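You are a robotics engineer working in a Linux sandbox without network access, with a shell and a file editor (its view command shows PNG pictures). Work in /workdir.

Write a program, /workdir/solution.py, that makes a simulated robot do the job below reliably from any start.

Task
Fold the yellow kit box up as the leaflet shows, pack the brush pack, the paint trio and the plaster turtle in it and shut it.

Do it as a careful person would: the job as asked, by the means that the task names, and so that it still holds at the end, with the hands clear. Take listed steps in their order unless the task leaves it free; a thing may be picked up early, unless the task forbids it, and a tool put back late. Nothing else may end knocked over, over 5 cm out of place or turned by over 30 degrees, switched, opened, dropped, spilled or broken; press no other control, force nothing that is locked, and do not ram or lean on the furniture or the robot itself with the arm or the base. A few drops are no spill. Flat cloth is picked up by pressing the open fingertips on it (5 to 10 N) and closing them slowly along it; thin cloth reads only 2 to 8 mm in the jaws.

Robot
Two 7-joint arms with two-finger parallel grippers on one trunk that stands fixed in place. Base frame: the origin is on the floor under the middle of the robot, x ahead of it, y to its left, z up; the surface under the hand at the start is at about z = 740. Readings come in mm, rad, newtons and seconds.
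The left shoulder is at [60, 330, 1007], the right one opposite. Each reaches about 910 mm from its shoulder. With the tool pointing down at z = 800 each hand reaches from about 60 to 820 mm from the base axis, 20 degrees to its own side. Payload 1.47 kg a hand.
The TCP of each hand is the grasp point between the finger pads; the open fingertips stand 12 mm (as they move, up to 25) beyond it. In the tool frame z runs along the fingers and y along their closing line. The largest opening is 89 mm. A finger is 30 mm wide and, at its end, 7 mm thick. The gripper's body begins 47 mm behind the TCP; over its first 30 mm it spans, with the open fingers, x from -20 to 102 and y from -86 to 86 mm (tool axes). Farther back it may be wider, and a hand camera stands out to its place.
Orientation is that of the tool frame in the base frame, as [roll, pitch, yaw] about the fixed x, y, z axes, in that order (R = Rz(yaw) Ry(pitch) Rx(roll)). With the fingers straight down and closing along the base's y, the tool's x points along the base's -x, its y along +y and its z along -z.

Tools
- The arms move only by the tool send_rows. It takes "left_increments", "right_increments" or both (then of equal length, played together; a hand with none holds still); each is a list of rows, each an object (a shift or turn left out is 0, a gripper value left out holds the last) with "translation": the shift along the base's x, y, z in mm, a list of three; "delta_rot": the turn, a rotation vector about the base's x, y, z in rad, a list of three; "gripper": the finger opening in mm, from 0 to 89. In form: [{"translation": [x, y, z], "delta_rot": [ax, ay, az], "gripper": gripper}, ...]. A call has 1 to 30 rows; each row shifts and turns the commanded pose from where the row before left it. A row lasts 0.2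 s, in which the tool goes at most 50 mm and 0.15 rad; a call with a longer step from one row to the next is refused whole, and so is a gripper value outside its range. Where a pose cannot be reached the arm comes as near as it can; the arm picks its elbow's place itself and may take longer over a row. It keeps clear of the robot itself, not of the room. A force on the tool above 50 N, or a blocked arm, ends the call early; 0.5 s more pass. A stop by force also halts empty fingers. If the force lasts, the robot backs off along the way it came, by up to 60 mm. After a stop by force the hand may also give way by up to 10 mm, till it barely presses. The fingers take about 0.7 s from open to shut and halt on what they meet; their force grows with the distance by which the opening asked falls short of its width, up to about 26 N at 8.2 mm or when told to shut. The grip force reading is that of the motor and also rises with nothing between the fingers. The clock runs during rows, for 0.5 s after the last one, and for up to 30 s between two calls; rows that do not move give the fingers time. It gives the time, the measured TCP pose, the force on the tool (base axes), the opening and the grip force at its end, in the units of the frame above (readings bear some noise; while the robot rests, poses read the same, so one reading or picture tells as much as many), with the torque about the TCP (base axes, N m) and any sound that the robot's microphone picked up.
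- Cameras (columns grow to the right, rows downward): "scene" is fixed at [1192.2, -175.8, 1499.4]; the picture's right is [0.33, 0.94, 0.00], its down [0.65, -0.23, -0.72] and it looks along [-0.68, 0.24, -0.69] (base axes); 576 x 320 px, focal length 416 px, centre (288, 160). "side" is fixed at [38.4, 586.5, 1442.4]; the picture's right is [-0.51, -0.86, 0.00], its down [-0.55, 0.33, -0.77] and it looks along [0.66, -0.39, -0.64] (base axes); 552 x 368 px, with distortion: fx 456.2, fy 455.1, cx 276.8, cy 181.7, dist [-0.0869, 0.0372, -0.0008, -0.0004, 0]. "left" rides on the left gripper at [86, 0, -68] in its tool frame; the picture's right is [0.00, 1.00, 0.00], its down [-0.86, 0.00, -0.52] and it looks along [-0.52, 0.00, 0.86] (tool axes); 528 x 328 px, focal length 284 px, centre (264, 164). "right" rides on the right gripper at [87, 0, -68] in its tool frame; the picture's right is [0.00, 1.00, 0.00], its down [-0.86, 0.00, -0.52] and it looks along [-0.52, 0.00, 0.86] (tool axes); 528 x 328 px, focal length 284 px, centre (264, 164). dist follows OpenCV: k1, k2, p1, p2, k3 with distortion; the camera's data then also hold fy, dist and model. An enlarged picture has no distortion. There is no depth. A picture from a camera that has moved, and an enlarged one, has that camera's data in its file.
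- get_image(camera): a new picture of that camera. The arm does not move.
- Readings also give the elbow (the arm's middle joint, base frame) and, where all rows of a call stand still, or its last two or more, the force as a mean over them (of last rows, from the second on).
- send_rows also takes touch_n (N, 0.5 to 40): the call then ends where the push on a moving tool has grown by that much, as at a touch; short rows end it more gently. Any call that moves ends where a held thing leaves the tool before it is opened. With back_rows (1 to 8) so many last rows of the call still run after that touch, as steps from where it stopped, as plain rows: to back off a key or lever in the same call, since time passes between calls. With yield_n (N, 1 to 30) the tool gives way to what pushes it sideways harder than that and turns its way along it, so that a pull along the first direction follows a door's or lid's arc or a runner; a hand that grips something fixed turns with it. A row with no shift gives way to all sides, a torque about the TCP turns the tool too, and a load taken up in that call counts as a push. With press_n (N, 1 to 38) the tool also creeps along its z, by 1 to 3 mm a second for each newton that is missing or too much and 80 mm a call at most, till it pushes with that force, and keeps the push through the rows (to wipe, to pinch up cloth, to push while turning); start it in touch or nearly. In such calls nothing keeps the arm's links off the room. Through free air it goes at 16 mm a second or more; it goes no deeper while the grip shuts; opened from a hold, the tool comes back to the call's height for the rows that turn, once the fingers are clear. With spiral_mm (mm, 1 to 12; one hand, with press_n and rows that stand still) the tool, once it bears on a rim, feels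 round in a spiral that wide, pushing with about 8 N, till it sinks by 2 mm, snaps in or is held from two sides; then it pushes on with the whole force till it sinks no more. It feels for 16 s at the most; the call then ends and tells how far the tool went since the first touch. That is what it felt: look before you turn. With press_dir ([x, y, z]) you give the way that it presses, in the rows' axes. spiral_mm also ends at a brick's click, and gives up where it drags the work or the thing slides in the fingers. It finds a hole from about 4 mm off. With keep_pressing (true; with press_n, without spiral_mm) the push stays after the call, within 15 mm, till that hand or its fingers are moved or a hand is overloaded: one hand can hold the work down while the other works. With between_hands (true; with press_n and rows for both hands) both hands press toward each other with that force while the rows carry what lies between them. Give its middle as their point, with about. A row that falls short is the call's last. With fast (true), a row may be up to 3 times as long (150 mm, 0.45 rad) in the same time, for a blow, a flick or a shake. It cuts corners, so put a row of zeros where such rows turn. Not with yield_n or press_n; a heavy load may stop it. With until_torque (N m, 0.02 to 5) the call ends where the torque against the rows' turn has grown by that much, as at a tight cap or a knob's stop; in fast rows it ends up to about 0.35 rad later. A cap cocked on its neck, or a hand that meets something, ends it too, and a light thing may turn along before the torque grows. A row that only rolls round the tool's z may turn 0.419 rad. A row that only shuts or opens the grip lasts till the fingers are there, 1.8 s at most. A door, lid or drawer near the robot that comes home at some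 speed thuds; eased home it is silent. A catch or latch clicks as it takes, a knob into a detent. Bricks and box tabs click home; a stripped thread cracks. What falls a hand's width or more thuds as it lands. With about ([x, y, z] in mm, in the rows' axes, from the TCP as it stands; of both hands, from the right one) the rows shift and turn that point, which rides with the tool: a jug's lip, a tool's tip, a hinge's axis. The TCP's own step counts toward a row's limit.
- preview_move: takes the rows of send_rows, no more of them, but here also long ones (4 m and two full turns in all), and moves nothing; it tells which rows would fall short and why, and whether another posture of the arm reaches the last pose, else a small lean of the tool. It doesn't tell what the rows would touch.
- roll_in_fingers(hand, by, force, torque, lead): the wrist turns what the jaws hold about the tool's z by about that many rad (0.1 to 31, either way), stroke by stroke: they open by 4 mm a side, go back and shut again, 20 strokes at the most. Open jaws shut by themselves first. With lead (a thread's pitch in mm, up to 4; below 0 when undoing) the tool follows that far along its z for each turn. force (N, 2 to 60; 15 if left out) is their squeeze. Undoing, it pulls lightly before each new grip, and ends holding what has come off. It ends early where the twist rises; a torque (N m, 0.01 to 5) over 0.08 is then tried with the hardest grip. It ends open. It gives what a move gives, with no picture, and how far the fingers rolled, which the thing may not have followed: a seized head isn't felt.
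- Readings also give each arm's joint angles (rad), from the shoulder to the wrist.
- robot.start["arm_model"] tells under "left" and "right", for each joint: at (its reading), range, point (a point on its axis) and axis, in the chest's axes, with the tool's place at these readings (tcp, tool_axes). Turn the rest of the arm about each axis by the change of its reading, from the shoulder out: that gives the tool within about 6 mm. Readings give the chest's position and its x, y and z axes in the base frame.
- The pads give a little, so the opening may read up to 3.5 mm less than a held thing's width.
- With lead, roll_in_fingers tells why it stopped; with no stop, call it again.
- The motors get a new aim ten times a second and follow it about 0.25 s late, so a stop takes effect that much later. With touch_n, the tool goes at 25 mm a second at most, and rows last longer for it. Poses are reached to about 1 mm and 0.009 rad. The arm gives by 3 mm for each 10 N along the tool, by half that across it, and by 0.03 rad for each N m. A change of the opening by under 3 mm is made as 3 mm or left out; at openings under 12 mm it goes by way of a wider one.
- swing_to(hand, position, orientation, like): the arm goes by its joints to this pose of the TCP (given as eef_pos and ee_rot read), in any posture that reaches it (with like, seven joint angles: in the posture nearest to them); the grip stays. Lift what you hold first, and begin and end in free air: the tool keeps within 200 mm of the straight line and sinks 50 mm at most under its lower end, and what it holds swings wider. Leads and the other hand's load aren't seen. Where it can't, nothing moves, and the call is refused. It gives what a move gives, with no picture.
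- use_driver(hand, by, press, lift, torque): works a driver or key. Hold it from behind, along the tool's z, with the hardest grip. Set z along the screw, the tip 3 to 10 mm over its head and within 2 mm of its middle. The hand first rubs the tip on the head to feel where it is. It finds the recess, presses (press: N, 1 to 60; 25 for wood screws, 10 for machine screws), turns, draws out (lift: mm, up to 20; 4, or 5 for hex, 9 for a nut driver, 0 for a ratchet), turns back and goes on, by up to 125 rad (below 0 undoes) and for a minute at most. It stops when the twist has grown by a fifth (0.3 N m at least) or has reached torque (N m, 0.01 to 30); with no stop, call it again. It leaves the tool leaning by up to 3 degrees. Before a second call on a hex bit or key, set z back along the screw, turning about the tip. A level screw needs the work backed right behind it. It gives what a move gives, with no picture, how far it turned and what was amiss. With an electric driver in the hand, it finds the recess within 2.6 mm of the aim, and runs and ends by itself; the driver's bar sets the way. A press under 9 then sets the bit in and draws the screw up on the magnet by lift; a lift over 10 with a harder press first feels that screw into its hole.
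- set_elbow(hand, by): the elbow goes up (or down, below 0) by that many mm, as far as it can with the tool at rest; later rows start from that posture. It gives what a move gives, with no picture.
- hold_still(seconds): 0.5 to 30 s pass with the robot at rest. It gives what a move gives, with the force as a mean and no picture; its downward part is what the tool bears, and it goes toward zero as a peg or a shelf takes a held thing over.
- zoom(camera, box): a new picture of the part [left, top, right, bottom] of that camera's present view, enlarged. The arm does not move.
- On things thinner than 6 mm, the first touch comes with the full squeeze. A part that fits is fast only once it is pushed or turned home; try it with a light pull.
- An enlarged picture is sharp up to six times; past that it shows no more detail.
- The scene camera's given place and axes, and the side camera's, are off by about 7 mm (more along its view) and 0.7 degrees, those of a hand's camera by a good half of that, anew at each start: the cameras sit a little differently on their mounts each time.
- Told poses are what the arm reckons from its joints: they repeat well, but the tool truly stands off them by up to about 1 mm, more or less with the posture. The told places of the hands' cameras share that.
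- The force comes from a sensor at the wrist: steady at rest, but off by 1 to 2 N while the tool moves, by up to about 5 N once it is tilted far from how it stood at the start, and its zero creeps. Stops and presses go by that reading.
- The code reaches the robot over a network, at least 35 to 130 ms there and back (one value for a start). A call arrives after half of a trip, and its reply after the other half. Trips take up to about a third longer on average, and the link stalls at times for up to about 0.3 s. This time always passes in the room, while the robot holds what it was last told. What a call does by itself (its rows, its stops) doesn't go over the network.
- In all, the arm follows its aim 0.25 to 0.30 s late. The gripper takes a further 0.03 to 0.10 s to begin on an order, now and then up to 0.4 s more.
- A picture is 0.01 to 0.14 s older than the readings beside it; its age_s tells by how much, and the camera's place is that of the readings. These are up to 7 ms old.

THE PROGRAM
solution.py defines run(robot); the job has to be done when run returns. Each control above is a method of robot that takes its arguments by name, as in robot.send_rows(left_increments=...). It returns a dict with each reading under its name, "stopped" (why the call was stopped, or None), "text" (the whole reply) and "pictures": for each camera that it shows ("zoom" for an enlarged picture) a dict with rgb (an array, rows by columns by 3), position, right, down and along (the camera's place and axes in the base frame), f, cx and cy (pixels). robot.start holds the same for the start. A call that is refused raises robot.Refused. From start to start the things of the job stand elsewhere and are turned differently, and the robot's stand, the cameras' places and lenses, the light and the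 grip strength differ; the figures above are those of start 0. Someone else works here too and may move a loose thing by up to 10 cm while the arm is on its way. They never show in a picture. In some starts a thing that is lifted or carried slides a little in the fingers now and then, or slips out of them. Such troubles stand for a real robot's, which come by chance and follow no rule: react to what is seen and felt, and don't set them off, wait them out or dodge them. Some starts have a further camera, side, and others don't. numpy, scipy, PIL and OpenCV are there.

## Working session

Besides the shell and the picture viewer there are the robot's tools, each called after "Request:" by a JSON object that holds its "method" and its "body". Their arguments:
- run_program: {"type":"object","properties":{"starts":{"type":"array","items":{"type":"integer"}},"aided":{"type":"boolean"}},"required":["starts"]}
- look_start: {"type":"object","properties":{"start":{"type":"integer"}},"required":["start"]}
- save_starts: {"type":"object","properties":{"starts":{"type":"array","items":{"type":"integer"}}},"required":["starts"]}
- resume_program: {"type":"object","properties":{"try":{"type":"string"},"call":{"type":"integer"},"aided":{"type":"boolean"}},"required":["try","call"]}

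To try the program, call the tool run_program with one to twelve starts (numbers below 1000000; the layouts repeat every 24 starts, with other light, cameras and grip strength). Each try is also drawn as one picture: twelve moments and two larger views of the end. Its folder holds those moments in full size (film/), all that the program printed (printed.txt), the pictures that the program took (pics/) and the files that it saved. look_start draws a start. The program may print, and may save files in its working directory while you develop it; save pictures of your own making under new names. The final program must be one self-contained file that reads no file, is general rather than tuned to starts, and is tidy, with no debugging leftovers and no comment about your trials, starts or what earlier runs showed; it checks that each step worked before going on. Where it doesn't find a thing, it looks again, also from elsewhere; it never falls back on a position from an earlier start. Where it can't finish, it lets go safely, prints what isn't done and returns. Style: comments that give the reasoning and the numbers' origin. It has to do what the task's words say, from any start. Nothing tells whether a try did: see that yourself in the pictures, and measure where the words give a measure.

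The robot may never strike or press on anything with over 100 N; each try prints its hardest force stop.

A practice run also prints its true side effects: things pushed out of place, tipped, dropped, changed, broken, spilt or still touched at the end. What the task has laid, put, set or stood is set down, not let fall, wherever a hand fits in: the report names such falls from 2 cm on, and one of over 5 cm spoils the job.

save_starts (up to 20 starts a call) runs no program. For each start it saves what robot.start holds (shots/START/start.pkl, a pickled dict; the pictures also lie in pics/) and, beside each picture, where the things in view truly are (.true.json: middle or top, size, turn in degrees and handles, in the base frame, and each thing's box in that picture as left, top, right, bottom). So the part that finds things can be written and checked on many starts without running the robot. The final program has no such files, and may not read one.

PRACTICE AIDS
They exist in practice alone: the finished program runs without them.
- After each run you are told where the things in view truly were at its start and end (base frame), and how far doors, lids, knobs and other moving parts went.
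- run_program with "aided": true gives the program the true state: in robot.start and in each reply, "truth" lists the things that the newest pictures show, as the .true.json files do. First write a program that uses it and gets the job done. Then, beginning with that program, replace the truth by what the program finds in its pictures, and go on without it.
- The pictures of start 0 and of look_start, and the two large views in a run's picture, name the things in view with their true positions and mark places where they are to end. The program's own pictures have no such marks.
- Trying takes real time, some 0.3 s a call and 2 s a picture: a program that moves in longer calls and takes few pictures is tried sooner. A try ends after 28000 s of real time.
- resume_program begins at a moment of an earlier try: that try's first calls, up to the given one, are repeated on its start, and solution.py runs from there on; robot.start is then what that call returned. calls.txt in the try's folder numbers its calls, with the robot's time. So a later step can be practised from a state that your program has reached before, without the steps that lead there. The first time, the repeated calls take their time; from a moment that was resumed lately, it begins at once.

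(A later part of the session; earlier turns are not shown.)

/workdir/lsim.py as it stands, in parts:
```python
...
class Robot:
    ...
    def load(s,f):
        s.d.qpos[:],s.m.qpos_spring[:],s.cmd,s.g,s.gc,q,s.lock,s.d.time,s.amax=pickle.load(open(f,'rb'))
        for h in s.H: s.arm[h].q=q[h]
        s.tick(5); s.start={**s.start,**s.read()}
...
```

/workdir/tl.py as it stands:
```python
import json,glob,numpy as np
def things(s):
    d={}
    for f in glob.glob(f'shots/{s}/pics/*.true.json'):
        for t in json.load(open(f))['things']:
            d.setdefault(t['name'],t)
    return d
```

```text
truly, at the start (base frame, mm): yellow kit box middle [599.0, -18.0, 741.0], turned -26.0 degrees; brush pack middle [604.0, -223.0, 748.0], turned 16.0 degrees; yellow kit box inside top [601.0, -14.0, 742.0], turned -26.0 degrees; paint trio middle [767.0, -219.0, 749.0], turned -16.0 degrees; plaster turtle middle [680.0, 388.0, 749.0], turned 76.0 degrees; yellow kit box left inner wall middle [437.0, 59.0, 741.0], turned to 0.0 degrees (shut 90.0, open 0.0); yellow kit box left back ear middle [532.0, 101.0, 741.0], turned to 0.0 degrees (shut 90.0, open 0.0); yellow kit box left wall top middle [464.0, 46.0, 741.0], turned to 0.0 degrees (shut 90.0, open 0.0); yellow kit box left lid wing middle [575.0, 171.0, 741.0], turned to 0.0 degrees (shut 90.0, open 0.0); yellow kit box left outer wall middle [491.0, 33.0, 741.0], turned to -0.0 degrees (shut 90.0, open 0.0); yellow kit box left front ear middle [465.0, -41.0, 741.0], turned to -0.0 degrees (shut 90.0, open 0.0); yellow kit box front wall middle [564.0, -90.0, 741.0], turned to 0.0 degrees (shut 90.0, open 0.0); yellow kit box back wall middle [633.0, 54.0, 741.0], turned to -0.0 degrees (shut 90.0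, open 0.0); yellow kit box lid middle [667.0, 126.0, 741.0], turned to -0.0 degrees (shut 90.0, open 0.0); yellow kit box right front ear middle [665.0, -136.0, 741.0], turned to -0.0 degrees (shut 90.0, open 0.0); yellow kit box tuck flap middle [700.0, 194.0, 741.0], turned to -0.0 degrees (shut 90.0, open 0.0)
truly, at the end (base frame, mm): yellow kit box middle [488.0, 0.0, 741.0], turned 90.0 degrees; brush pack middle [510.0, 16.0, 750.0], turned -90.0 degrees; yellow kit box inside top [484.0, 0.0, 742.0], turned 90.0 degrees; paint trio middle [477.0, -56.0, 751.0], turned -6.0 degrees; plaster turtle middle [465.0, 16.0, 751.0], turned 175.0 degrees; yellow kit box right wall top middle [487.0, 89.0, 797.0], turned to 93.7 degrees (shut 90.0, open 0.0); yellow kit box left wall top middle [488.0, -88.0, 797.0], turned to 95.4 degrees (shut 90.0, open 0.0); yellow kit box right outer wall middle [487.0, 91.0, 769.0], turned to 89.6 degrees (shut 90.0, open 0.0); yellow kit box right back ear middle [459.0, 89.0, 767.0], turned to 89.5 degrees (shut 90.0, open 0.0); yellow kit box left back ear middle [459.0, -88.0, 767.0], turned to 89.5 degrees (shut 90.0, open 0.0); yellow kit box left outer wall middle [488.0, -91.0, 769.0], turned to 89.6 degrees (shut 90.0, open 0.0); yellow kit box right inner wall middle [487.0, 87.0, 769.0], turned to 86.5 degrees (shut 90.0, open 0.0); yellow kit box right lid wing middle [488.0, 83.0, 774.0], turned to 91.3 degrees (shut 90.0, open 0.0); yellow kit box left inner wall middle [488.0, -86.0, 769.0], turned to 84.3 degrees (shut 90.0, open 0.0); yellow kit box left lid wing middle [489.0, -82.0, 774.0], turned to 90.0 degrees (shut 90.0, open 0.0); yellow kit box right front ear middle [517.0, 89.0, 768.0], turned to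 89.5 degrees (shut 90.0, open 0.0)
truly, parts that move: yellow kit box left inner wall turns from 90 (shut) to 0 (open) degrees: 0 at the start, 0 to 105.1 on the way, 84.3 at the end; yellow kit box left back ear turns from 90 (shut) to 0 (open) degrees: 0 at the start, -38.1 to 159 on the way, 89.5 at the end; yellow kit box left wall top turns from 90 (shut) to 0 (open) degrees: 0 at the start, -2.6 to 99.9 on the way, 95.4 at the end; yellow kit box left lid wing turns from 90 (shut) to 0 (open) degrees: 0 at the start, -3.8 to 158 on the way, 90 at the end; yellow kit box left outer wall turns from 90 (shut) to 0 (open) degrees: -0 at the start, -0.1 to 90.5 on the way, 89.6 at the end; yellow kit box left front ear turns from 90 (shut) to 0 (open) degrees: -0 at the start, -28.2 to 158.7 on the way, 89.5 at the end; yellow kit box front wall turns from 90 (shut) to 0 (open) degrees: 0 at the start, 0 to 153.4 on the way, 89.1 at the end; yellow kit box back wall turns from 90 (shut) to 0 (open) degrees: -0 at the start, -0.1 to 155.3 on the way, 91.4 at the end
DONE t 702.3

start 141: the program ran to its end; ended at 723 s after 404 calls; force stops 0; side effects: none; picture: runs/067_start141/film.png
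truly, at the start (base frame, mm): yellow kit box middle [532.0, -1.0, 741.0], turned 167.0 degrees; brush pack middle [658.0, -302.0, 748.0], turned 59.0 degrees; yellow kit box inside top [531.0, -5.0, 742.0], turned 167.0 degrees; paint trio middle [429.0, -290.0, 749.0], turned -41.0 degrees; plaster turtle middle [410.0, 228.0, 749.0], turned 47.0 degrees; yellow kit box right lid wing middle [395.0, -133.0, 741.0], turned to 0.0 degrees (shut 90.0, open 0.0); yellow kit box tuck flap middle [478.0, -229.0, 741.0], turned to -0.0 degrees (shut 90.0, open 0.0); yellow kit box lid middle [495.0, -156.0, 741.0], turned to -0.0 degrees (shut 90.0, open 0.0); yellow kit box right back ear middle [406.0, -52.0, 741.0], turned to 0.0 degrees (shut 90.0, open 0.0); yellow kit box back wall middle [514.0, -79.0, 741.0], turned to -0.0 degrees (shut 90.0, open 0.0); yellow kit box right wall top middle [387.0, 33.0, 741.0], turned to 0.0 degrees (shut 90.0, open 0.0); yellow kit box right inner wall middle [357.0, 40.0, 741.0], turned to 0.0 degrees (shut 90.0, open 0.0); yellow kit box right outer wall middle [416.0, 26.0, 741.0], turned to -0.0 degrees (shut 90.0, open 0.0); yellow kit box right front ear middle [442.0, 101.0, 741.0], turned to -0.0 degrees (shut 90.0, open 0.0); yellow kit box left lid wing middle [596.0, -180.0, 741.0], turned to 0.0 degrees (shut 90.0, open 0.0); yellow kit box left back ear middle [622.0, -103.0, 741.0], turned to 0.0 degrees (shut 90.0, open 0.0)
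truly, at the end (base frame, mm): yellow kit box middle [484.0, 1.0, 741.0], turned 90.0 degrees; brush pack middle [506.0, 19.0, 750.0], turned 91.0 degrees; yellow kit box inside top [480.0, 1.0, 742.0], turned 90.0 degrees; paint trio middle [475.0, -55.0, 751.0], turned -6.0 degrees; plaster turtle middle [462.0, 17.0, 751.0], turned -179.0 degrees; yellow kit box right wall top middle [484.0, 89.0, 797.0], turned to 95.7 degrees (shut 90.0, open 0.0); yellow kit box left wall top middle [485.0, -88.0, 797.0], turned to 95.5 degrees (shut 90.0, open 0.0); yellow kit box right outer wall middle [484.0, 92.0, 769.0], turned to 89.6 degrees (shut 90.0, open 0.0); yellow kit box right back ear middle [455.0, 89.0, 767.0], turned to 89.5 degrees (shut 90.0, open 0.0); yellow kit box left outer wall middle [485.0, -90.0, 769.0], turned to 89.6 degrees (shut 90.0, open 0.0); yellow kit box left back ear middle [456.0, -88.0, 767.0], turned to 89.5 degrees (shut 90.0, open 0.0); yellow kit box right inner wall middle [484.0, 87.0, 769.0], turned to 84.5 degrees (shut 90.0, open 0.0); yellow kit box right lid wing middle [485.0, 83.0, 774.0], turned to 89.6 degrees (shut 90.0, open 0.0); yellow kit box left inner wall middle [485.0, -85.0, 769.0], turned to 84.2 degrees (shut 90.0, open 0.0); yellow kit box left lid wing middle [485.0, -81.0, 774.0], turned to 91.2 degrees (shut 90.0, open 0.0); yellow kit box right front ear middle [514.0, 89.0, 768.0], turned to 89.5 degrees (shut 90.0, open 0.0)
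truly, parts that move: yellow kit box right lid wing turns from 90 (shut) to 0 (open) degrees: 0 at the start, -0.3 to 158.5 on the way, 89.6 at the end; yellow kit box tuck flap turns from 90 (shut) to 0 (open) degrees: -0 at the start, -26.8 to 134.2 on the way, 88.6 at the end; yellow kit box lid turns from 90 (shut) to 0 (open) degrees: -0 at the start, -3.4 to 91.1 on the way, 91 at the end; yellow kit box right back ear turns from 90 (shut) to 0 (open) degrees: 0 at the start, -31.2 to 159.3 on the way, 89.5 at the end; yellow kit box back wall turns from 90 (shut) to 0 (open) degrees: -0 at the start, -0.1 to 153.7 on the way, 91.4 at the end; yellow kit box right wall top turns from 90 (shut) to 0 (open) degrees: 0 at the start, -4.3 to 98.8 on the way, 95.7 at the end; yellow kit box right inner wall turns from 90 (shut) to 0 (open) degrees: 0 at the start, 0 to 105.7 on the way, 84.5 at the end; yellow kit box right outer wall turns from 90 (shut) to 0 (open) degrees: -0 at the start, -0.8 to 90.5 on the way, 89.6 at the end
DONE t 723.1

start 142: the program ran to its end; ended at 721 s after 385 calls; force stops 0; side effects: none; picture: runs/067_start142/film.png
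truly, at the start (base frame, mm): yellow kit box middle [626.0, -76.0, 741.0], turned -71.0 degrees; brush pack middle [650.0, -423.0, 748.0], turned -122.0 degrees; yellow kit box inside top [630.0, -75.0, 742.0], turned -71.0 degrees; paint trio middle [504.0, -266.0, 749.0], turned -59.0 degrees; plaster turtle middle [587.0, 248.0, 749.0], turned -142.0 degrees; yellow kit box left front ear middle [516.0, 4.0, 741.0], turned to -0.0 degrees (shut 90.0, open 0.0); yellow kit box left inner wall middle [568.0, 94.0, 741.0], turned to 0.0 degrees (shut 90.0, open 0.0); yellow kit box left wall top middle [578.0, 65.0, 741.0], turned to 0.0 degrees (shut 90.0, open 0.0); yellow kit box right front ear middle [587.0, -206.0, 741.0], turned to -0.0 degrees (shut 90.0, open 0.0); yellow kit box left outer wall middle [588.0, 37.0, 741.0], turned to -0.0 degrees (shut 90.0, open 0.0); yellow kit box front wall middle [550.0, -102.0, 741.0], turned to 0.0 degrees (shut 90.0, open 0.0); yellow kit box left back ear middle [664.0, 54.0, 741.0], turned to 0.0 degrees (shut 90.0, open 0.0); yellow kit box right outer wall middle [664.0, -189.0, 741.0], turned to -0.0 degrees (shut 90.0, open 0.0); yellow kit box right wall top middle [674.0, -218.0, 741.0], turned to 0.0 degrees (shut 90.0, open 0.0)
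truly, at the end (base frame, mm): yellow kit box middle [498.0, 1.0, 741.0], turned 90.0 degrees; brush pack middle [522.0, 16.0, 750.0], turned -90.0 degrees; yellow kit box inside top [494.0, 1.0, 742.0], turned 90.0 degrees; paint trio middle [488.0, -56.0, 751.0], turned -6.0 degrees; plaster turtle middle [476.0, 15.0, 751.0], turned 178.0 degrees; yellow kit box right wall top middle [498.0, 89.0, 797.0], turned to 95.2 degrees (shut 90.0, open 0.0); yellow kit box left wall top middle [498.0, -88.0, 797.0], turned to 95.6 degrees (shut 90.0, open 0.0); yellow kit box right back ear middle [469.0, 89.0, 767.0], turned to 89.5 degrees (shut 90.0, open 0.0); yellow kit box right outer wall middle [498.0, 92.0, 769.0], turned to 89.6 degrees (shut 90.0, open 0.0); yellow kit box left back ear middle [469.0, -88.0, 767.0], turned to 89.5 degrees (shut 90.0, open 0.0); yellow kit box left outer wall middle [498.0, -90.0, 769.0], turned to 89.6 degrees (shut 90.0, open 0.0); yellow kit box right lid wing middle [499.0, 83.0, 774.0], turned to 89.0 degrees (shut 90.0, open 0.0); yellow kit box right inner wall middle [498.0, 87.0, 769.0], turned to 85.0 degrees (shut 90.0, open 0.0); yellow kit box left inner wall middle [498.0, -85.0, 769.0], turned to 84.1 degrees (shut 90.0, open 0.0); yellow kit box left lid wing middle [498.0, -82.0, 774.0], turned to 90.2 degrees (shut 90.0, open 0.0); yellow kit box right front ear middle [528.0, 89.0, 768.0], turned to 89.5 degrees (shut 90.0, open 0.0)
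truly, parts that move: yellow kit box left front ear turns from 90 (shut) to 0 (open) degrees: -0 at the start, -27.5 to 159.3 on the way, 89.5 at the end; yellow kit box left inner wall turns from 90 (shut) to 0 (open) degrees: 0 at the start, 0 to 101 on the way, 84.1 at the end; yellow kit box left wall top turns from 90 (shut) to 0 (open) degrees: 0 at the start, -2.8 to 100.5 on the way, 95.6 at the end; yellow kit box right front ear turns from 90 (shut) to 0 (open) degrees: -0 at the start, -27.5 to 160.5 on the way, 89.5 at the end; yellow kit box left outer wall turns from 90 (shut) to 0 (open) degrees: -0 at the start, -0.1 to 90.5 on the way, 89.6 at the end; yellow kit box front wall turns from 90 (shut) to 0 (open) degrees: 0 at the start, 0 to 153.1 on the way, 89.1 at the end; yellow kit box left back ear turns from 90 (shut) to 0 (open) degrees: 0 at the start, -37.8 to 160.8 on the way, 89.5 at the end; yellow kit box right outer wall turns from 90 (shut) to 0 (open) degrees: -0 at the start, -0.3 to 90.5 on the way, 89.6 at the end
DONE t 720.5

start 143: the program ran to its end; ended at 691 s after 363 calls; force stops 0; side effects: none; picture: runs/067_start143/film.png
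truly, at the start (base frame, mm): yellow kit box middle [612.0, -47.0, 741.0], turned 144.0 degrees; brush pack middle [702.0, -435.0, 748.0], turned -61.0 degrees; yellow kit box inside top [609.0, -50.0, 742.0], turned 144.0 degrees; paint trio middle [781.0, -272.0, 749.0], turned 64.0 degrees; plaster turtle middle [587.0, 356.0, 749.0], turned 35.0 degrees; yellow kit box right inner wall middle [467.0, 59.0, 741.0], turned to 0.0 degrees (shut 90.0, open 0.0); yellow kit box right wall top middle [491.0, 41.0, 741.0], turned to 0.0 degrees (shut 90.0, open 0.0); yellow kit box right outer wall middle [516.0, 24.0, 741.0], turned to -0.0 degrees (shut 90.0, open 0.0); yellow kit box right front ear middle [568.0, 82.0, 741.0], turned to -0.0 degrees (shut 90.0, open 0.0); yellow kit box right back ear middle [476.0, -44.0, 741.0], turned to 0.0 degrees (shut 90.0, open 0.0); yellow kit box tuck flap middle [473.0, -236.0, 741.0], turned to -0.0 degrees (shut 90.0, open 0.0); yellow kit box right lid wing middle [434.0, -115.0, 741.0], turned to 0.0 degrees (shut 90.0, open 0.0); yellow kit box lid middle [518.0, -175.0, 741.0], turned to -0.0 degrees (shut 90.0, open 0.0); yellow kit box front wall middle [659.0, 17.0, 741.0], turned to 0.0 degrees (shut 90.0, open 0.0); yellow kit box back wall middle [564.0, -111.0, 741.0], turned to -0.0 degrees (shut 90.0, open 0.0); yellow kit box left lid wing middle [600.0, -237.0, 741.0], turned to 0.0 degrees (shut 90.0, open 0.0)
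truly, at the end (base frame, mm): yellow kit box middle [491.0, 1.0, 741.0], turned 90.0 degrees; brush pack middle [515.0, 17.0, 750.0], turned -91.0 degrees; yellow kit box inside top [487.0, 1.0, 742.0], turned 90.0 degrees; paint trio middle [481.0, -54.0, 751.0], turned 175.0 degrees; plaster turtle middle [468.0, 18.0, 751.0], turned 180.0 degrees; yellow kit box right wall top middle [490.0, 90.0, 797.0], turned to 95.6 degrees (shut 90.0, open 0.0); yellow kit box left wall top middle [491.0, -88.0, 797.0], turned to 91.9 degrees (shut 90.0, open 0.0); yellow kit box right back ear middle [462.0, 89.0, 767.0], turned to 89.5 degrees (shut 90.0, open 0.0); yellow kit box right outer wall middle [490.0, 92.0, 769.0], turned to 89.6 degrees (shut 90.0, open 0.0); yellow kit box left back ear middle [462.0, -88.0, 767.0], turned to 89.5 degrees (shut 90.0, open 0.0); yellow kit box left outer wall middle [491.0, -90.0, 769.0], turned to 89.5 degrees (shut 90.0, open 0.0); yellow kit box right lid wing middle [491.0, 84.0, 774.0], turned to 89.1 degrees (shut 90.0, open 0.0); yellow kit box right inner wall middle [490.0, 87.0, 769.0], turned to 84.5 degrees (shut 90.0, open 0.0); yellow kit box left inner wall middle [491.0, -85.0, 769.0], turned to 87.8 degrees (shut 90.0, open 0.0); yellow kit box left lid wing middle [491.0, -81.0, 774.0], turned to 91.1 degrees (shut 90.0, open 0.0); yellow kit box right front ear middle [520.0, 90.0, 768.0], turned to 89.5 degrees (shut 90.0, open 0.0)
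truly, parts that move: yellow kit box right inner wall turns from 90 (shut) to 0 (open) degrees: 0 at the start, 0 to 105.5 on the way, 84.5 at the end; yellow kit box right wall top turns from 90 (shut) to 0 (open) degrees: 0 at the start, -1.1 to 100.7 on the way, 95.6 at the end; yellow kit box right outer wall turns from 90 (shut) to 0 (open) degrees: -0 at the start, -0.4 to 90.5 on the way, 89.6 at the end; yellow kit box right front ear turns from 90 (shut) to 0 (open) degrees: -0 at the start, -31.2 to 159.7 on the way, 89.5 at the end; yellow kit box right back ear turns from 90 (shut) to 0 (open) degrees: 0 at the start, -38.6 to 158 on the way, 89.5 at the end; yellow kit box tuck flap turns from 90 (shut) to 0 (open) degrees: -0 at the start, -26.6 to 134.5 on the way, 88.6 at the end; yellow kit box right lid wing turns from 90 (shut) to 0 (open) degrees: 0 at the start, -0.3 to 156.8 on the way, 89.1 at the end; yellow kit box lid turns from 90 (shut) to 0 (open) degrees: -0 at the start, -3.5 to 91 on the way, 91 at the end
DONE t 690.5
```

```bash
cd /workdir; cp p_fold.py p_fold_c13.py; cp p_pack.py p_pack_c13.py; cp p_look.py p_look_c13.py; sed -n '/== 5/,$p' runs/067_start139/notes.txt | cut -c1-250
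```

```text
== 5 folding the left ears in (call 141)
145 t260 seen [506.7   1.8   0.8] ERR[ 1.7 -2.2 -0.2] moved[-3.7  2.2  0.5] Rbe=89 Rfe=90 front=84 back=83 tuck=2 lid=0 merit=[155, 155, 155] | front=83 tuck=4 Lfe=-11 Lbe=-17 Rfe=91 box=505,4,0,1,0
148 t265 hold [-6.8 -1.  29.8] [ 0.8 -0.9 -0.8] | front=83 back=83 Lfe=-11 Rfe=91 Rbe=89 box=505,4,0,1,0
150 t267 seen [506.3   5.3   0.7] ERR[ 1.3  1.3 -0.3] moved[-0.4  3.5 -0. ] Rbe=89 Rfe=90 front=84 back=84 tuck=3 lid=-1 merit=[93, 93, 93] | front=83 back=83 Lfe=-11 Rfe=91 Rbe=89 box=505,4,0,1,0
153 t276 swept [ 1.4 -1.5 -0.5] | front=83 back=82 Lfe=-11 Lbe=157 Rfe=91 Rbe=89 box=505,4,0,1,0
157 t288 swept [ 1.1 -1.6 -0.2] | front=82 back=82 Lfe=160 Lbe=90 Rfe=91 Rbe=89 box=506,4,0,1,0
162 t298 seen [506.3   4.4   0.8] ERR[ 0.3  0.4 -0.2] moved[ 0.  -0.9  0.1] Lbe=90 Lfe=90 Rbe=89 Rfe=90 front=82 back=84 tuck=3 lid=-1 merit=[138, 138, 139] | front=82 back=82 Lfe=92 Lbe=90 Rfe=91 Rbe=89 box=506,4,0,1,0
== 6 locking the left side wall (call 162)
167 t312 seated | front=90 back=91 Lfe=92 Rfe=91 Rbe=89 box=506,4,0,1,0
169 t316 seen [506.    4.8   1. ] ERR[0.  0.8 0. ] moved[-0.3  0.5  0.2] Li=2 Lbe=90 Lfe=89 Rbe=89 Rfe=90 front=91 back=93 tuck=3 lid=-1 merit=[135, 135, 133] | front=90 back=91 Lfe=92 Rfe=91 Rbe=89 box=506,4,0,1,0
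172 t322 at edge -0.1 1.4 [-0.6  6.4  5.2] | front=90 back=91 Lfe=92 Lbe=90 Rfe=91 Rbe=89 box=506,4,0,1,0
173 t326 lifting [-2.1  5.6  5.5] | front=90 back=91 Lfe=92 Lt=9 Li=45 Rfe=91 Rbe=89 box=506,4,0,1,0
175 t330 stood [0.4 1.1 0.6] | front=90 back=91 Lfe=92 Lbe=90 Lo=9 Lt=13 Li=50 Rfe=91 Rbe=89 box=506,4,0,1,0
176 t332 pinched [ 1.2 -3.4  0.1] 2.7 | front=90 back=91 Lfe=92 Lbe=90 Lo=9 Lt=36 Li=33 Rfe=91 Rbe=89 box=506,4,0,1,0
185 t342 over [ 0.5 -0.9  1.5] | front=90 back=91 Lfe=90 Lbe=89 Lo=89 Lt=100 Li=48 Rfe=91 Rbe=89 box=506,4,0,1,0
191 t354 rolled [ 0.2 -0.3  0.9] | front=90 back=91 Lfe=90 Lbe=90 Lo=90 Lt=102 Li=42 Rfe=91 Rbe=89 box=506,4,0,1,0
193 t358 palm 18 14 [-1.9  0.6 15. ] 17.7  | front=90 back=91 Lfe=90 Lbe=90 Lo=90 Lt=97 Li=67 Rfe=91 Rbe=89 box=505,4,0,2,0
194 t361 palm 21.9 0 [ 1.2 -4.7  4. ] 6.9  | front=90 back=91 Lfe=90 Lbe=90 Lo=90 Lt=79 Li=102 Rfe=91 Rbe=89 box=506,4,0,2,0
   HEARD 195 click, click
195 t363 palm 7.4 0 [-0.9 -0.9 29.7] 6.9 click, click | front=90 back=91 Lfe=90 Lbe=90 Lo=90 Lt=92 Li=89 Rfe=91 Rbe=89 box=506,4,0,2,0
198 t367 locked click, click | front=90 back=91 Lfe=90 Lbe=90 Lo=90 Lt=96 Li=84 Rfe=91 Rbe=89 box=506,4,0,2,0
201 t371 seen [506.7   4.1   1.6] ERR[ 0.7  0.1 -0.4] moved[ 0.7 -0.7  0.5] Rbe=89 Rfe=90 front=90 back=92 tuck=3 lid=-0 merit=[100, 100, 100] | front=90 back=91 Rfe=91 Rbe=89 box=506,4,0,2,0
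== 7 locking the right side wall (call 203)
205 t376 seen [504.    2.2   1.4] ERR[ 2.   0.2 -0.6] moved[-2.7 -1.9 -0.1] Rbe=89 Rfe=90 front=91 back=92 tuck=3 lid=-1 merit=[142, 142, 142] | front=90 tuck=4 Rfe=91 Rbe=89 box=502,2,0,2,0
208 t382 hold [-4.2  0.7 29.8] [-0.1 -0.5 -1.2] | front=90 back=91 Rfe=91 box=502,2,0,2,0
210 t383 seen [503.4   0.6   1.7] ERR[ 1.4 -1.4 -0.3] moved[-0.6 -1.6  0.3] Ri=2 Rbe=89 Rfe=89 front=89 back=92 tuck=1 lid=-0 merit=[137, 137, 136] | front=90 back=91 Rfe=91 Rbe=89 box=502,2,0,2,0
213 t390 at edge -0.1 0.7 [-1.1 -4.5  3.1] | front=90 back=91 Rfe=91 box=503,2,0,1,0
214 t393 lifting [-1.6 -3.9  3.7] | front=90 back=91 Rfe=91 Rt=12 Ri=42 box=503,2,0,1,0
216 t397 stood [-0.1 -0.4 -0.2] | front=90 Rfe=91 Rbe=89 Ro=9 Rt=14 Ri=48 box=503,2,0,1,0
217 t399 pinched [ 0.5  5.5 -0.3] 2.7 | front=90 Rfe=91 Rbe=89 Ro=12 Rt=42 Ri=24 box=503,2,0,1,0
   STOP 219 stopped in row 2 (left hand): the force on the tool passed its limit at 50 N (the readings are from after the 
219 t402 TROUBLE Trouble('a move was cut short (stopped in row 2 (left hand): the force on the tool passed its limit at 50 N (the readings are from after the stop); the commanded pose is now the measured one)') ['<lambda>:1500', 'side_wall:1124', 'fo
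227 t418 seen [503.6  35.2   1.9] ERR[ 1.6  0.2 -0.1] moved[ 0.2 34.6  0.1] Ri=2 Rbe=89 Rfe=89 front=91 back=91 tuck=2 lid=-1 merit=[132, 132, 132] | front=89 back=91 tuck=4 box=502,35,0,2,0
230 t423 hold [-4.1  0.6 28. ] [ 0.1 -0.1 -1.1] | front=89 back=91 Rfe=91 Rbe=89 box=502,35,0,2,0
232 t426 seen [500.1  67.5   2. ] ERR[-1.9 32.5 -0. ] moved[-3.5 32.3  0.1] Ri=65 Rbe=89 Rfe=89 front=88 back=91 tuck=2 lid=-1 merit=[67, 12, 16] | front=89 back=91 Rfe=91 box=502,35,0,2,0
   STOP 234 stopped in row 9 (left hand): the force on the tool passed its limit at 50 N (the readings are from after the 
234 t433 TROUBLE Trouble('a move was cut short (stopped in row 9 (left hand): the force on the tool passed its limit at 50 N (the readings are from after the stop); the commanded pose is now the measured one)') ['<lambda>:1500', 'side_wall:1124', 'fo
242 t449 seen [504.7  54.6   2.3] ERR[-0.3  0.6 -0.7] moved[  4.6 -12.9   0.3] Ri=62 Rbe=89 Rfe=89 front=89 back=92 tuck=5 lid=-2 merit=[129, 129, 133] | front=89 back=90 tuck=4 box=505,54,0,3,0
245 t455 hold [-4.7 -0.4 28.7] [-0.6 -1.  -0.8] | front=89 back=90 Rfe=92 Rbe=89 box=505,54,0,3,0
247 t458 seen [500.5  72.3   2.8] ERR[-4.5 18.3 -0.2] moved[-4.2 17.7  0.5] Ri=89 Rbe=89 Rfe=89 front=85 back=94 tuck=4 lid=-5 merit=[68, 67, 69] | front=89 back=90 Rfe=92 box=505,54,0,3,0
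249 t465 stood [ -1.7 -11.    5. ] | front=89 Rfe=100 Rbe=93 Ro=22 Rt=38 Ri=21 box=506,55,0,3,0
   STOP 250 stopped in row 2 (right hand): the held thing left the tool; the commanded pose is now the measured one
251 t468 pinched [-3.9 -5.4 10.8] 12.0 | front=89 Rfe=92 Rbe=89 Ro=25 Rt=60 Ri=-10 box=507,57,0,3,0
   STOP 253 stopped in row 5 (left hand): the force on the tool passed its limit at 50 N (the readings are from after the 
253 t472 TROUBLE Trouble('a move was cut short (stopped in row 5 (left hand): the force on the tool passed its limit at 50 N (the readings are from after the stop) (hand on the other arm); the commanded pose is now th ['<lambda>:1500', 'side_wall:112
ERR 7 locking the right side wall [] Trouble('gave up')
```

```bash
cd /workdir && sed -n '/== 4/,/== 5/p' runs/067_start132/notes.txt | cut -c1-250; grep -n "TROUBLE\|STOP" runs/067_*/notes.txt | grep -v start139 | cut -c1-130
```

```text
== 4 folding the right ears in (call 128)
130 t229 seen [511.1  -0.2   0.2] ERR[0.1 1.8 0.2] moved[-1.3  2.   0.2] front=92 back=93 tuck=2 lid=-2 merit=[106, 106, 107] | tuck=4 Lfe=-11 Lbe=-15 Rfe=-11 Rbe=-15 box=511,-2,0,0,0
133 t234 hold [-4.8  3.  28.8] [ 0.4  1.1 -1.1] | front=90 back=91 tuck=4 Lfe=-11 Lbe=-15 Rfe=-11 box=511,-2,0,0,0
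135 t235 seen [510.7  -1.7   0.4] ERR[-0.3  0.3  0.4] moved[-0.4 -1.6  0.2] front=91 back=93 tuck=3 lid=-1 merit=[96, 96, 96] | front=90 back=91 tuck=4 Lfe=-11 Lbe=-15 Rfe=-11 box=511,-2,0,0,0
138 t243 swept [0.4 0.  0.2] | front=90 back=83 Lfe=-11 Lbe=-15 Rfe=-11 Rbe=159 box=511,-2,0,0,0
142 t254 swept [-0.5 -0.1  0.3] | front=85 back=82 Lfe=-11 Lbe=-15 Rfe=160 Rbe=90 box=511,-2,0,0,0
147 t265 seen [511.7  -1.7   0.1] ERR[0.7 0.3 0.1] moved[ 0.9  0.  -0.3] Rbe=90 Rfe=27 front=84 back=83 tuck=0 lid=2 merit=[138, 114, 147] | front=83 back=82 Lfe=-11 Lbe=-15 Rfe=91 Rbe=90 box=511,-2,0,0,0
147 t265 TROUBLE Trouble('the front ear on the right is bent by 27 degrees only') ['<lambda>:1497', 'ears:1025', 'expect:654'] | front=83 back=82 Lfe=-11 Lbe=-15 Rfe=91 Rbe=90 box=511,-2,0,0,0
155 t282 seen [512.6   2.1  -0.1] ERR[ 0.6  2.1 -0.1] moved[ 1.   3.8 -0.2] Rbe=91 Rfe=60 front=84 back=83 tuck=-0 lid=1 merit=[120, 120, 125] | front=83 back=82 tuck=4 Lfe=-11 Lbe=-15 Rbe=90 box=512,0,0,0,0
158 t288 hold [-2.4  2.3 28.3] [-0.4  0.6 -0.8] | front=83 back=82 Lfe=-11 Lbe=-15 Rfe=91 Rbe=90 box=512,0,0,0,0
160 t292 seen [512.9   0.    0. ] ERR[0.9 0.  0. ] moved[ 0.3 -2.   0.1] Rbe=91 Rfe=60 front=84 back=84 tuck=2 lid=-0 merit=[145, 145, 145] | front=83 back=82 Lfe=-11 Lbe=-15 Rfe=91 Rbe=90 box=512,0,0,0,0
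163 t301 swept [-0.3 -0.3  0.3] | front=82 back=82 Lfe=-11 Lbe=-15 Rfe=162 Rbe=90 box=512,0,0,0,0
168 t311 seen [513.1  -0.2   0. ] ERR[ 1.1 -0.2  0. ] moved[ 0.1 -0.2 -0. ] Rbe=91 Rfe=90 front=83 back=84 tuck=2 lid=-0 merit=[147, 147, 147] | front=82 back=82 Lfe=-11 Lbe=-15 Rfe=95 Rbe=90 box=512,0,0,0,0
== 5 folding the left ears in (call 168)
runs/067_start132/notes.txt:56:147 t265 TROUBLE Trouble('the front ear on the right is bent by 27 degrees only') ['<lambda>:1497',
runs/067_start134/notes.txt:117:   STOP 296 stopped in row 6 (left hand): the held thing left the tool; the commanded pose is now 
runs/067_start135/notes.txt:120:   STOP 305 stopped in row 11 (right hand): the held thing left the tool; the commanded pose is no
runs/067_start141/notes.txt:12:   STOP 30 stopped in row 6 (right hand): the held thing left the tool; the commanded pose is now t
runs/067_start143/notes.txt:65:   STOP 185 stopped in row 7 (left hand): the held thing left the tool; the commanded pose is now t
```

```bash
cd /workdir && ls runs/067_start139/ runs/067_start139/film | head -40; sed -n '215,222p' runs/067_start139/calls.txt | cut -c1-600
```

```text
runs/067_start139/:
calls.txt
film
film.png
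notes.txt
pics
printed.txt
seen.pkl
solution.py
states.pkl

runs/067_start139/film:
00_0s.png
01_26s.png
02_50s.png
03_76s.png
04_98s.png
05_126s.png
06_166s.png
07_210s.png
08_263s.png
09_330s.png
10_409s.png
11_485s.png
215 394.2 s send_rows
216 396.8 s send_rows
217 398.6 s send_rows
218 400.9 s send_rows
219 401.7 s send_rows
220 403.9 s send_rows
221 405.3 s send_rows
222 407.9 s send_rows
```

View /workdir/runs/067_start139/film.png

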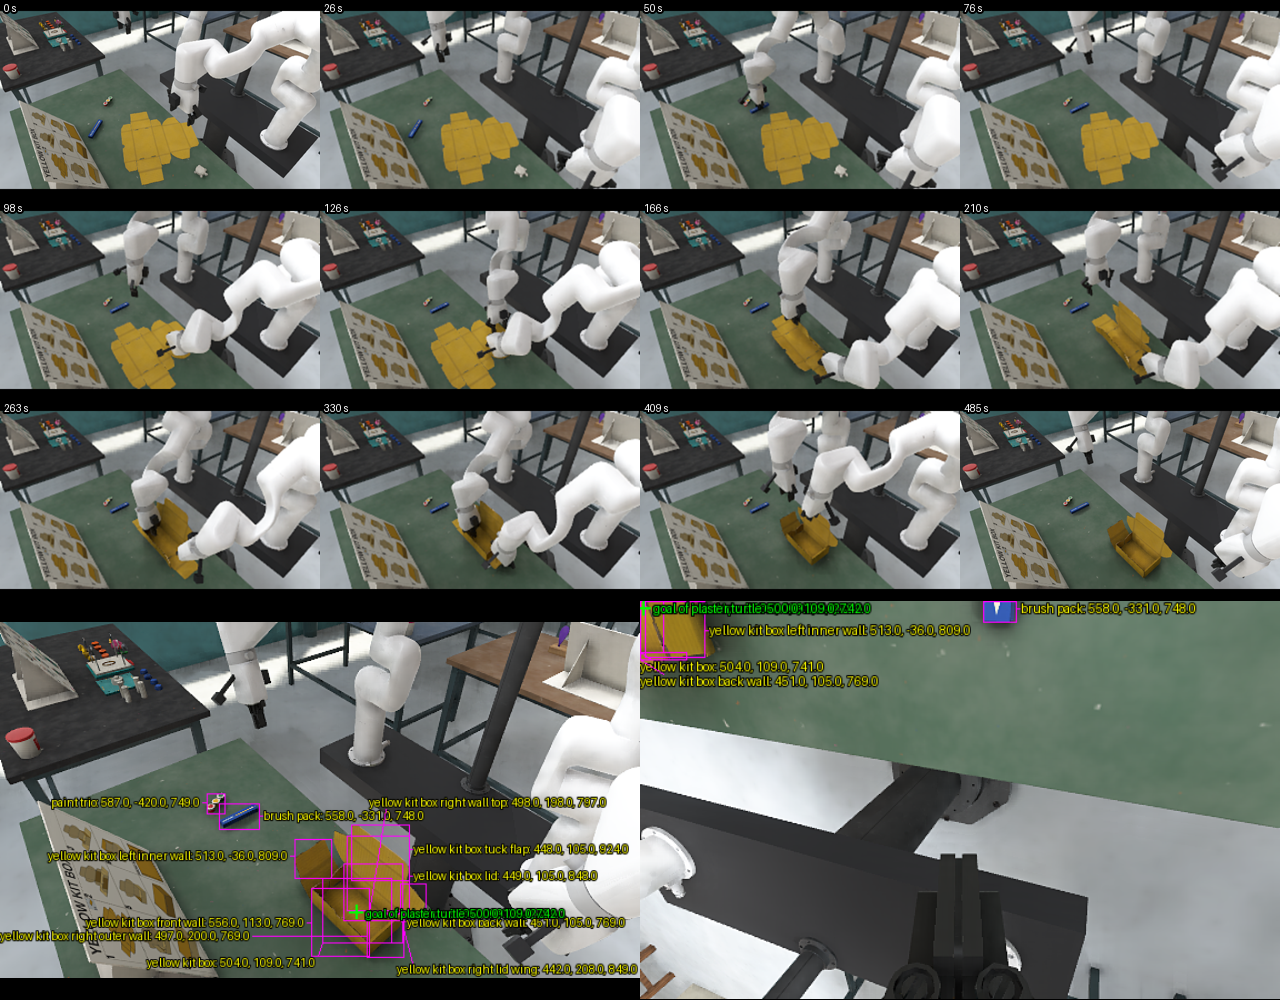

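```bash
cd /workdir && python3 - <<'E'
import pickle,glob,zlib,base64,numpy as np
np.set_printoptions(precision=2,suppress=True,linewidth=200)
for d in sorted(glob.glob('runs/067_*')):
    st=pickle.load(open(d+'/states.pkl','rb'))
    for k in (6,7):
        x=pickle.loads(zlib.decompress(base64.b64decode(st[k][1]))); n=x['now']
        if k==7 or '139' in d: print(d[-3:],k,st[k][0],np.array(n['left_joint angles']),np.array(n['left_elbow']).round(),np.array(n['right_joint angles']),np.array(n['right_elbow']).round())
E
grep -n "def \|^class" lsim.py | cut -c1-140
```

```text
132 7 230 [-0.75  0.05  1.11  2.   -0.05  1.12  1.95] [ 121.  322. 1298.] [ 0.91  0.28 -0.81  2.09  0.8   0.98  0.67] [ 161. -263. 1279.]
133 7 212 [-0.21  0.    0.55  2.03  0.    1.11  1.93] [ 110.  313. 1300.] [ 0.52  0.2  -0.38  2.11  0.66  0.9   0.74] [ 162. -294. 1284.]
134 7 212 [ 0.1   0.01  0.24  2.01 -0.    1.12  1.92] [ 113.  312. 1299.] [ 0.31  0.19 -0.17  2.11  0.62  0.88  0.77] [ 164. -306. 1285.]
135 7 238 [ 0.55  0.01 -0.21  2.02  0.    1.11  1.92] [ 112.  311. 1300.] [0.13 0.18 0.03 2.12 0.58 0.86 0.8 ] [ 163. -316. 1286.]
137 7 180 [-0.46 -0.01  0.8   2.04  0.    1.11  1.94] [ 107.  311. 1300.] [ 0.5   0.21 -0.37  2.1   0.67  0.91  0.74] [ 164. -294. 1284.]
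138 7 209 [0.27 0.01 0.07 2.02 0.   1.11 1.92] [ 111.  312. 1300.] [ 0.18  0.18 -0.03  2.13  0.59  0.86  0.8 ] [ 162. -313. 1286.]
139 6 162 [ 0.07  0.    0.27  2.02 -0.    1.12  1.93] [ 111.  313. 1300.] [ 1.03  0.59 -0.6   1.98  0.86  0.78  1.41] [ 188. -175. 1227.]
139 7 203 [-0.03  0.    0.37  2.03 -0.    1.11  1.92] [ 110.  312. 1300.] [ 0.79  0.24 -0.68  2.1   0.74  0.95  0.69] [ 160. -276. 1282.]
140 7 225 [ 0.52 -0.   -0.18  2.03  0.01  1.11  1.93] [ 108.  313. 1300.] [ 0.22  0.18 -0.07  2.12  0.6   0.86  0.79] [ 163. -310. 1286.]
141 7 252 [ 0.13 -0.01  0.21  2.04 -0.    1.11  1.94] [ 108.  313. 1300.] [ 0.46  0.2  -0.32  2.1   0.65  0.9   0.76] [ 163. -298. 1284.]
142 7 233 [ 0.64 -0.   -0.31  2.03  0.    1.11  1.93] [ 109.  313. 1300.] [ 0.25  0.19 -0.1   2.11  0.61  0.87  0.78] [ 164. -308. 1285.]
143 7 197 [-0.72  0.02  1.06  2.01 -0.02  1.11  1.93] [ 115.  317. 1299.] [ 0.62  0.21 -0.5   2.11  0.7   0.92  0.72] [ 161. -288. 1284.]
t80 7 212 [-1.38 -0.59  1.47  1.98  0.61  1.29  1.47] [  81.  164. 1253.] [ 0.45  0.2  -0.31  2.11  0.65  0.9   0.75] [ 164. -298. 1284.]
7:def mir(p,s): return [(x,s*y) for x,y in p]
8:def rect(x0,x1,y): return [(x0,-y),(x1,-y),(x1,y),(x0,y)]
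23:def eig(s):
26:def tipz(g): return 12.2-42.039+np.sqrt(55**2-(g/2-9)**2)
27:def f3(v,k=1e-3): return ' '.join('%.6f'%(x*k) for x in v)
28:def xml(P,edge,leaf):
30:    def body(n,org):
43:    def box(n,lo,hi,c='.12 .12 .12 1',fr=.5,extra=''):
45:    def hand(h):
61:    def cyl(x,y,z0,z1,r,c): return f'<geom type="cylinder" pos="{f3((x,y,(z0+z1)/2))}" size="{r/1e3} {(z1-z0)/2e3}" rgba="{c} 1" mass="0"
72:class Arm:
73:    def __init__(s,m,chest):
75:    def fk(s,q):
80:    def ik(s,p,R,q=None):
91:    def caps(s):
94:def unit_(v): return v/np.linalg.norm(v)
95:def segd(a,b,c,d):
97:class Refused(Exception): pass
98:class Robot:
100:    def __init__(s,start,box=None,items=None,edge=None,seed=0,camerr=True,**par):
120:    def aim(s,h,p,R):
122:    def tick(s,n=1):
132:    def latches(s):
143:    def pose(s,h):
145:    def force(s,h):
147:    def note(s):
155:    def truth(s):
163:    def read(s,stopped=None):
170:    def send_rows(s,left_increments=None,right_increments=None,touch_n=None,fast=False,press_n=None,keep_pressing=False,press_dir=None,*
208:    def swing_to(s,hand,position,orientation,like=None):
215:    def hold_still(s,seconds): s.calls+=1; s.tick(int(seconds*100)); return s.read()
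216:    def hulls(s):
225:    def render(s,pos,M,f,cx,cy,W,H,grp=(1,1,0,0,0,0)):
241:    def view(s,eye,at,f=700,W=400,H=300):
244:    def snap(s,name='',eye=None):
247:    def sheet(s,f='v/a.png',cols=4):
249:    def cam(s,camera,box=None):
259:    def get_image(s,camera): s.calls+=1; return dict(stopped=None,text='',truth=s.truth(),pictures={camera:s.cam(camera)})
260:    def zoom(s,camera,box): s.calls+=1; return dict(stopped=None,text='',truth=s.truth(),pictures={'zoom':s.cam(camera,box)})
261:    def report(s):
263:    def save(s,f): pickle.dump((s.d.qpos.copy(),s.m.qpos_spring.copy(),s.cmd,s.g,s.gc,{h:s.arm[h].q for h in s.H},s.lock,s.d.time,s.amax
264:    def load(s,f):
268:class LazyPics(dict):
269:    def __init__(s,r): s.r=r
270:    def __missing__(s,k): s[k]=s.r.cam(k); return s[k]
271:    def __contains__(s,k): return True
```

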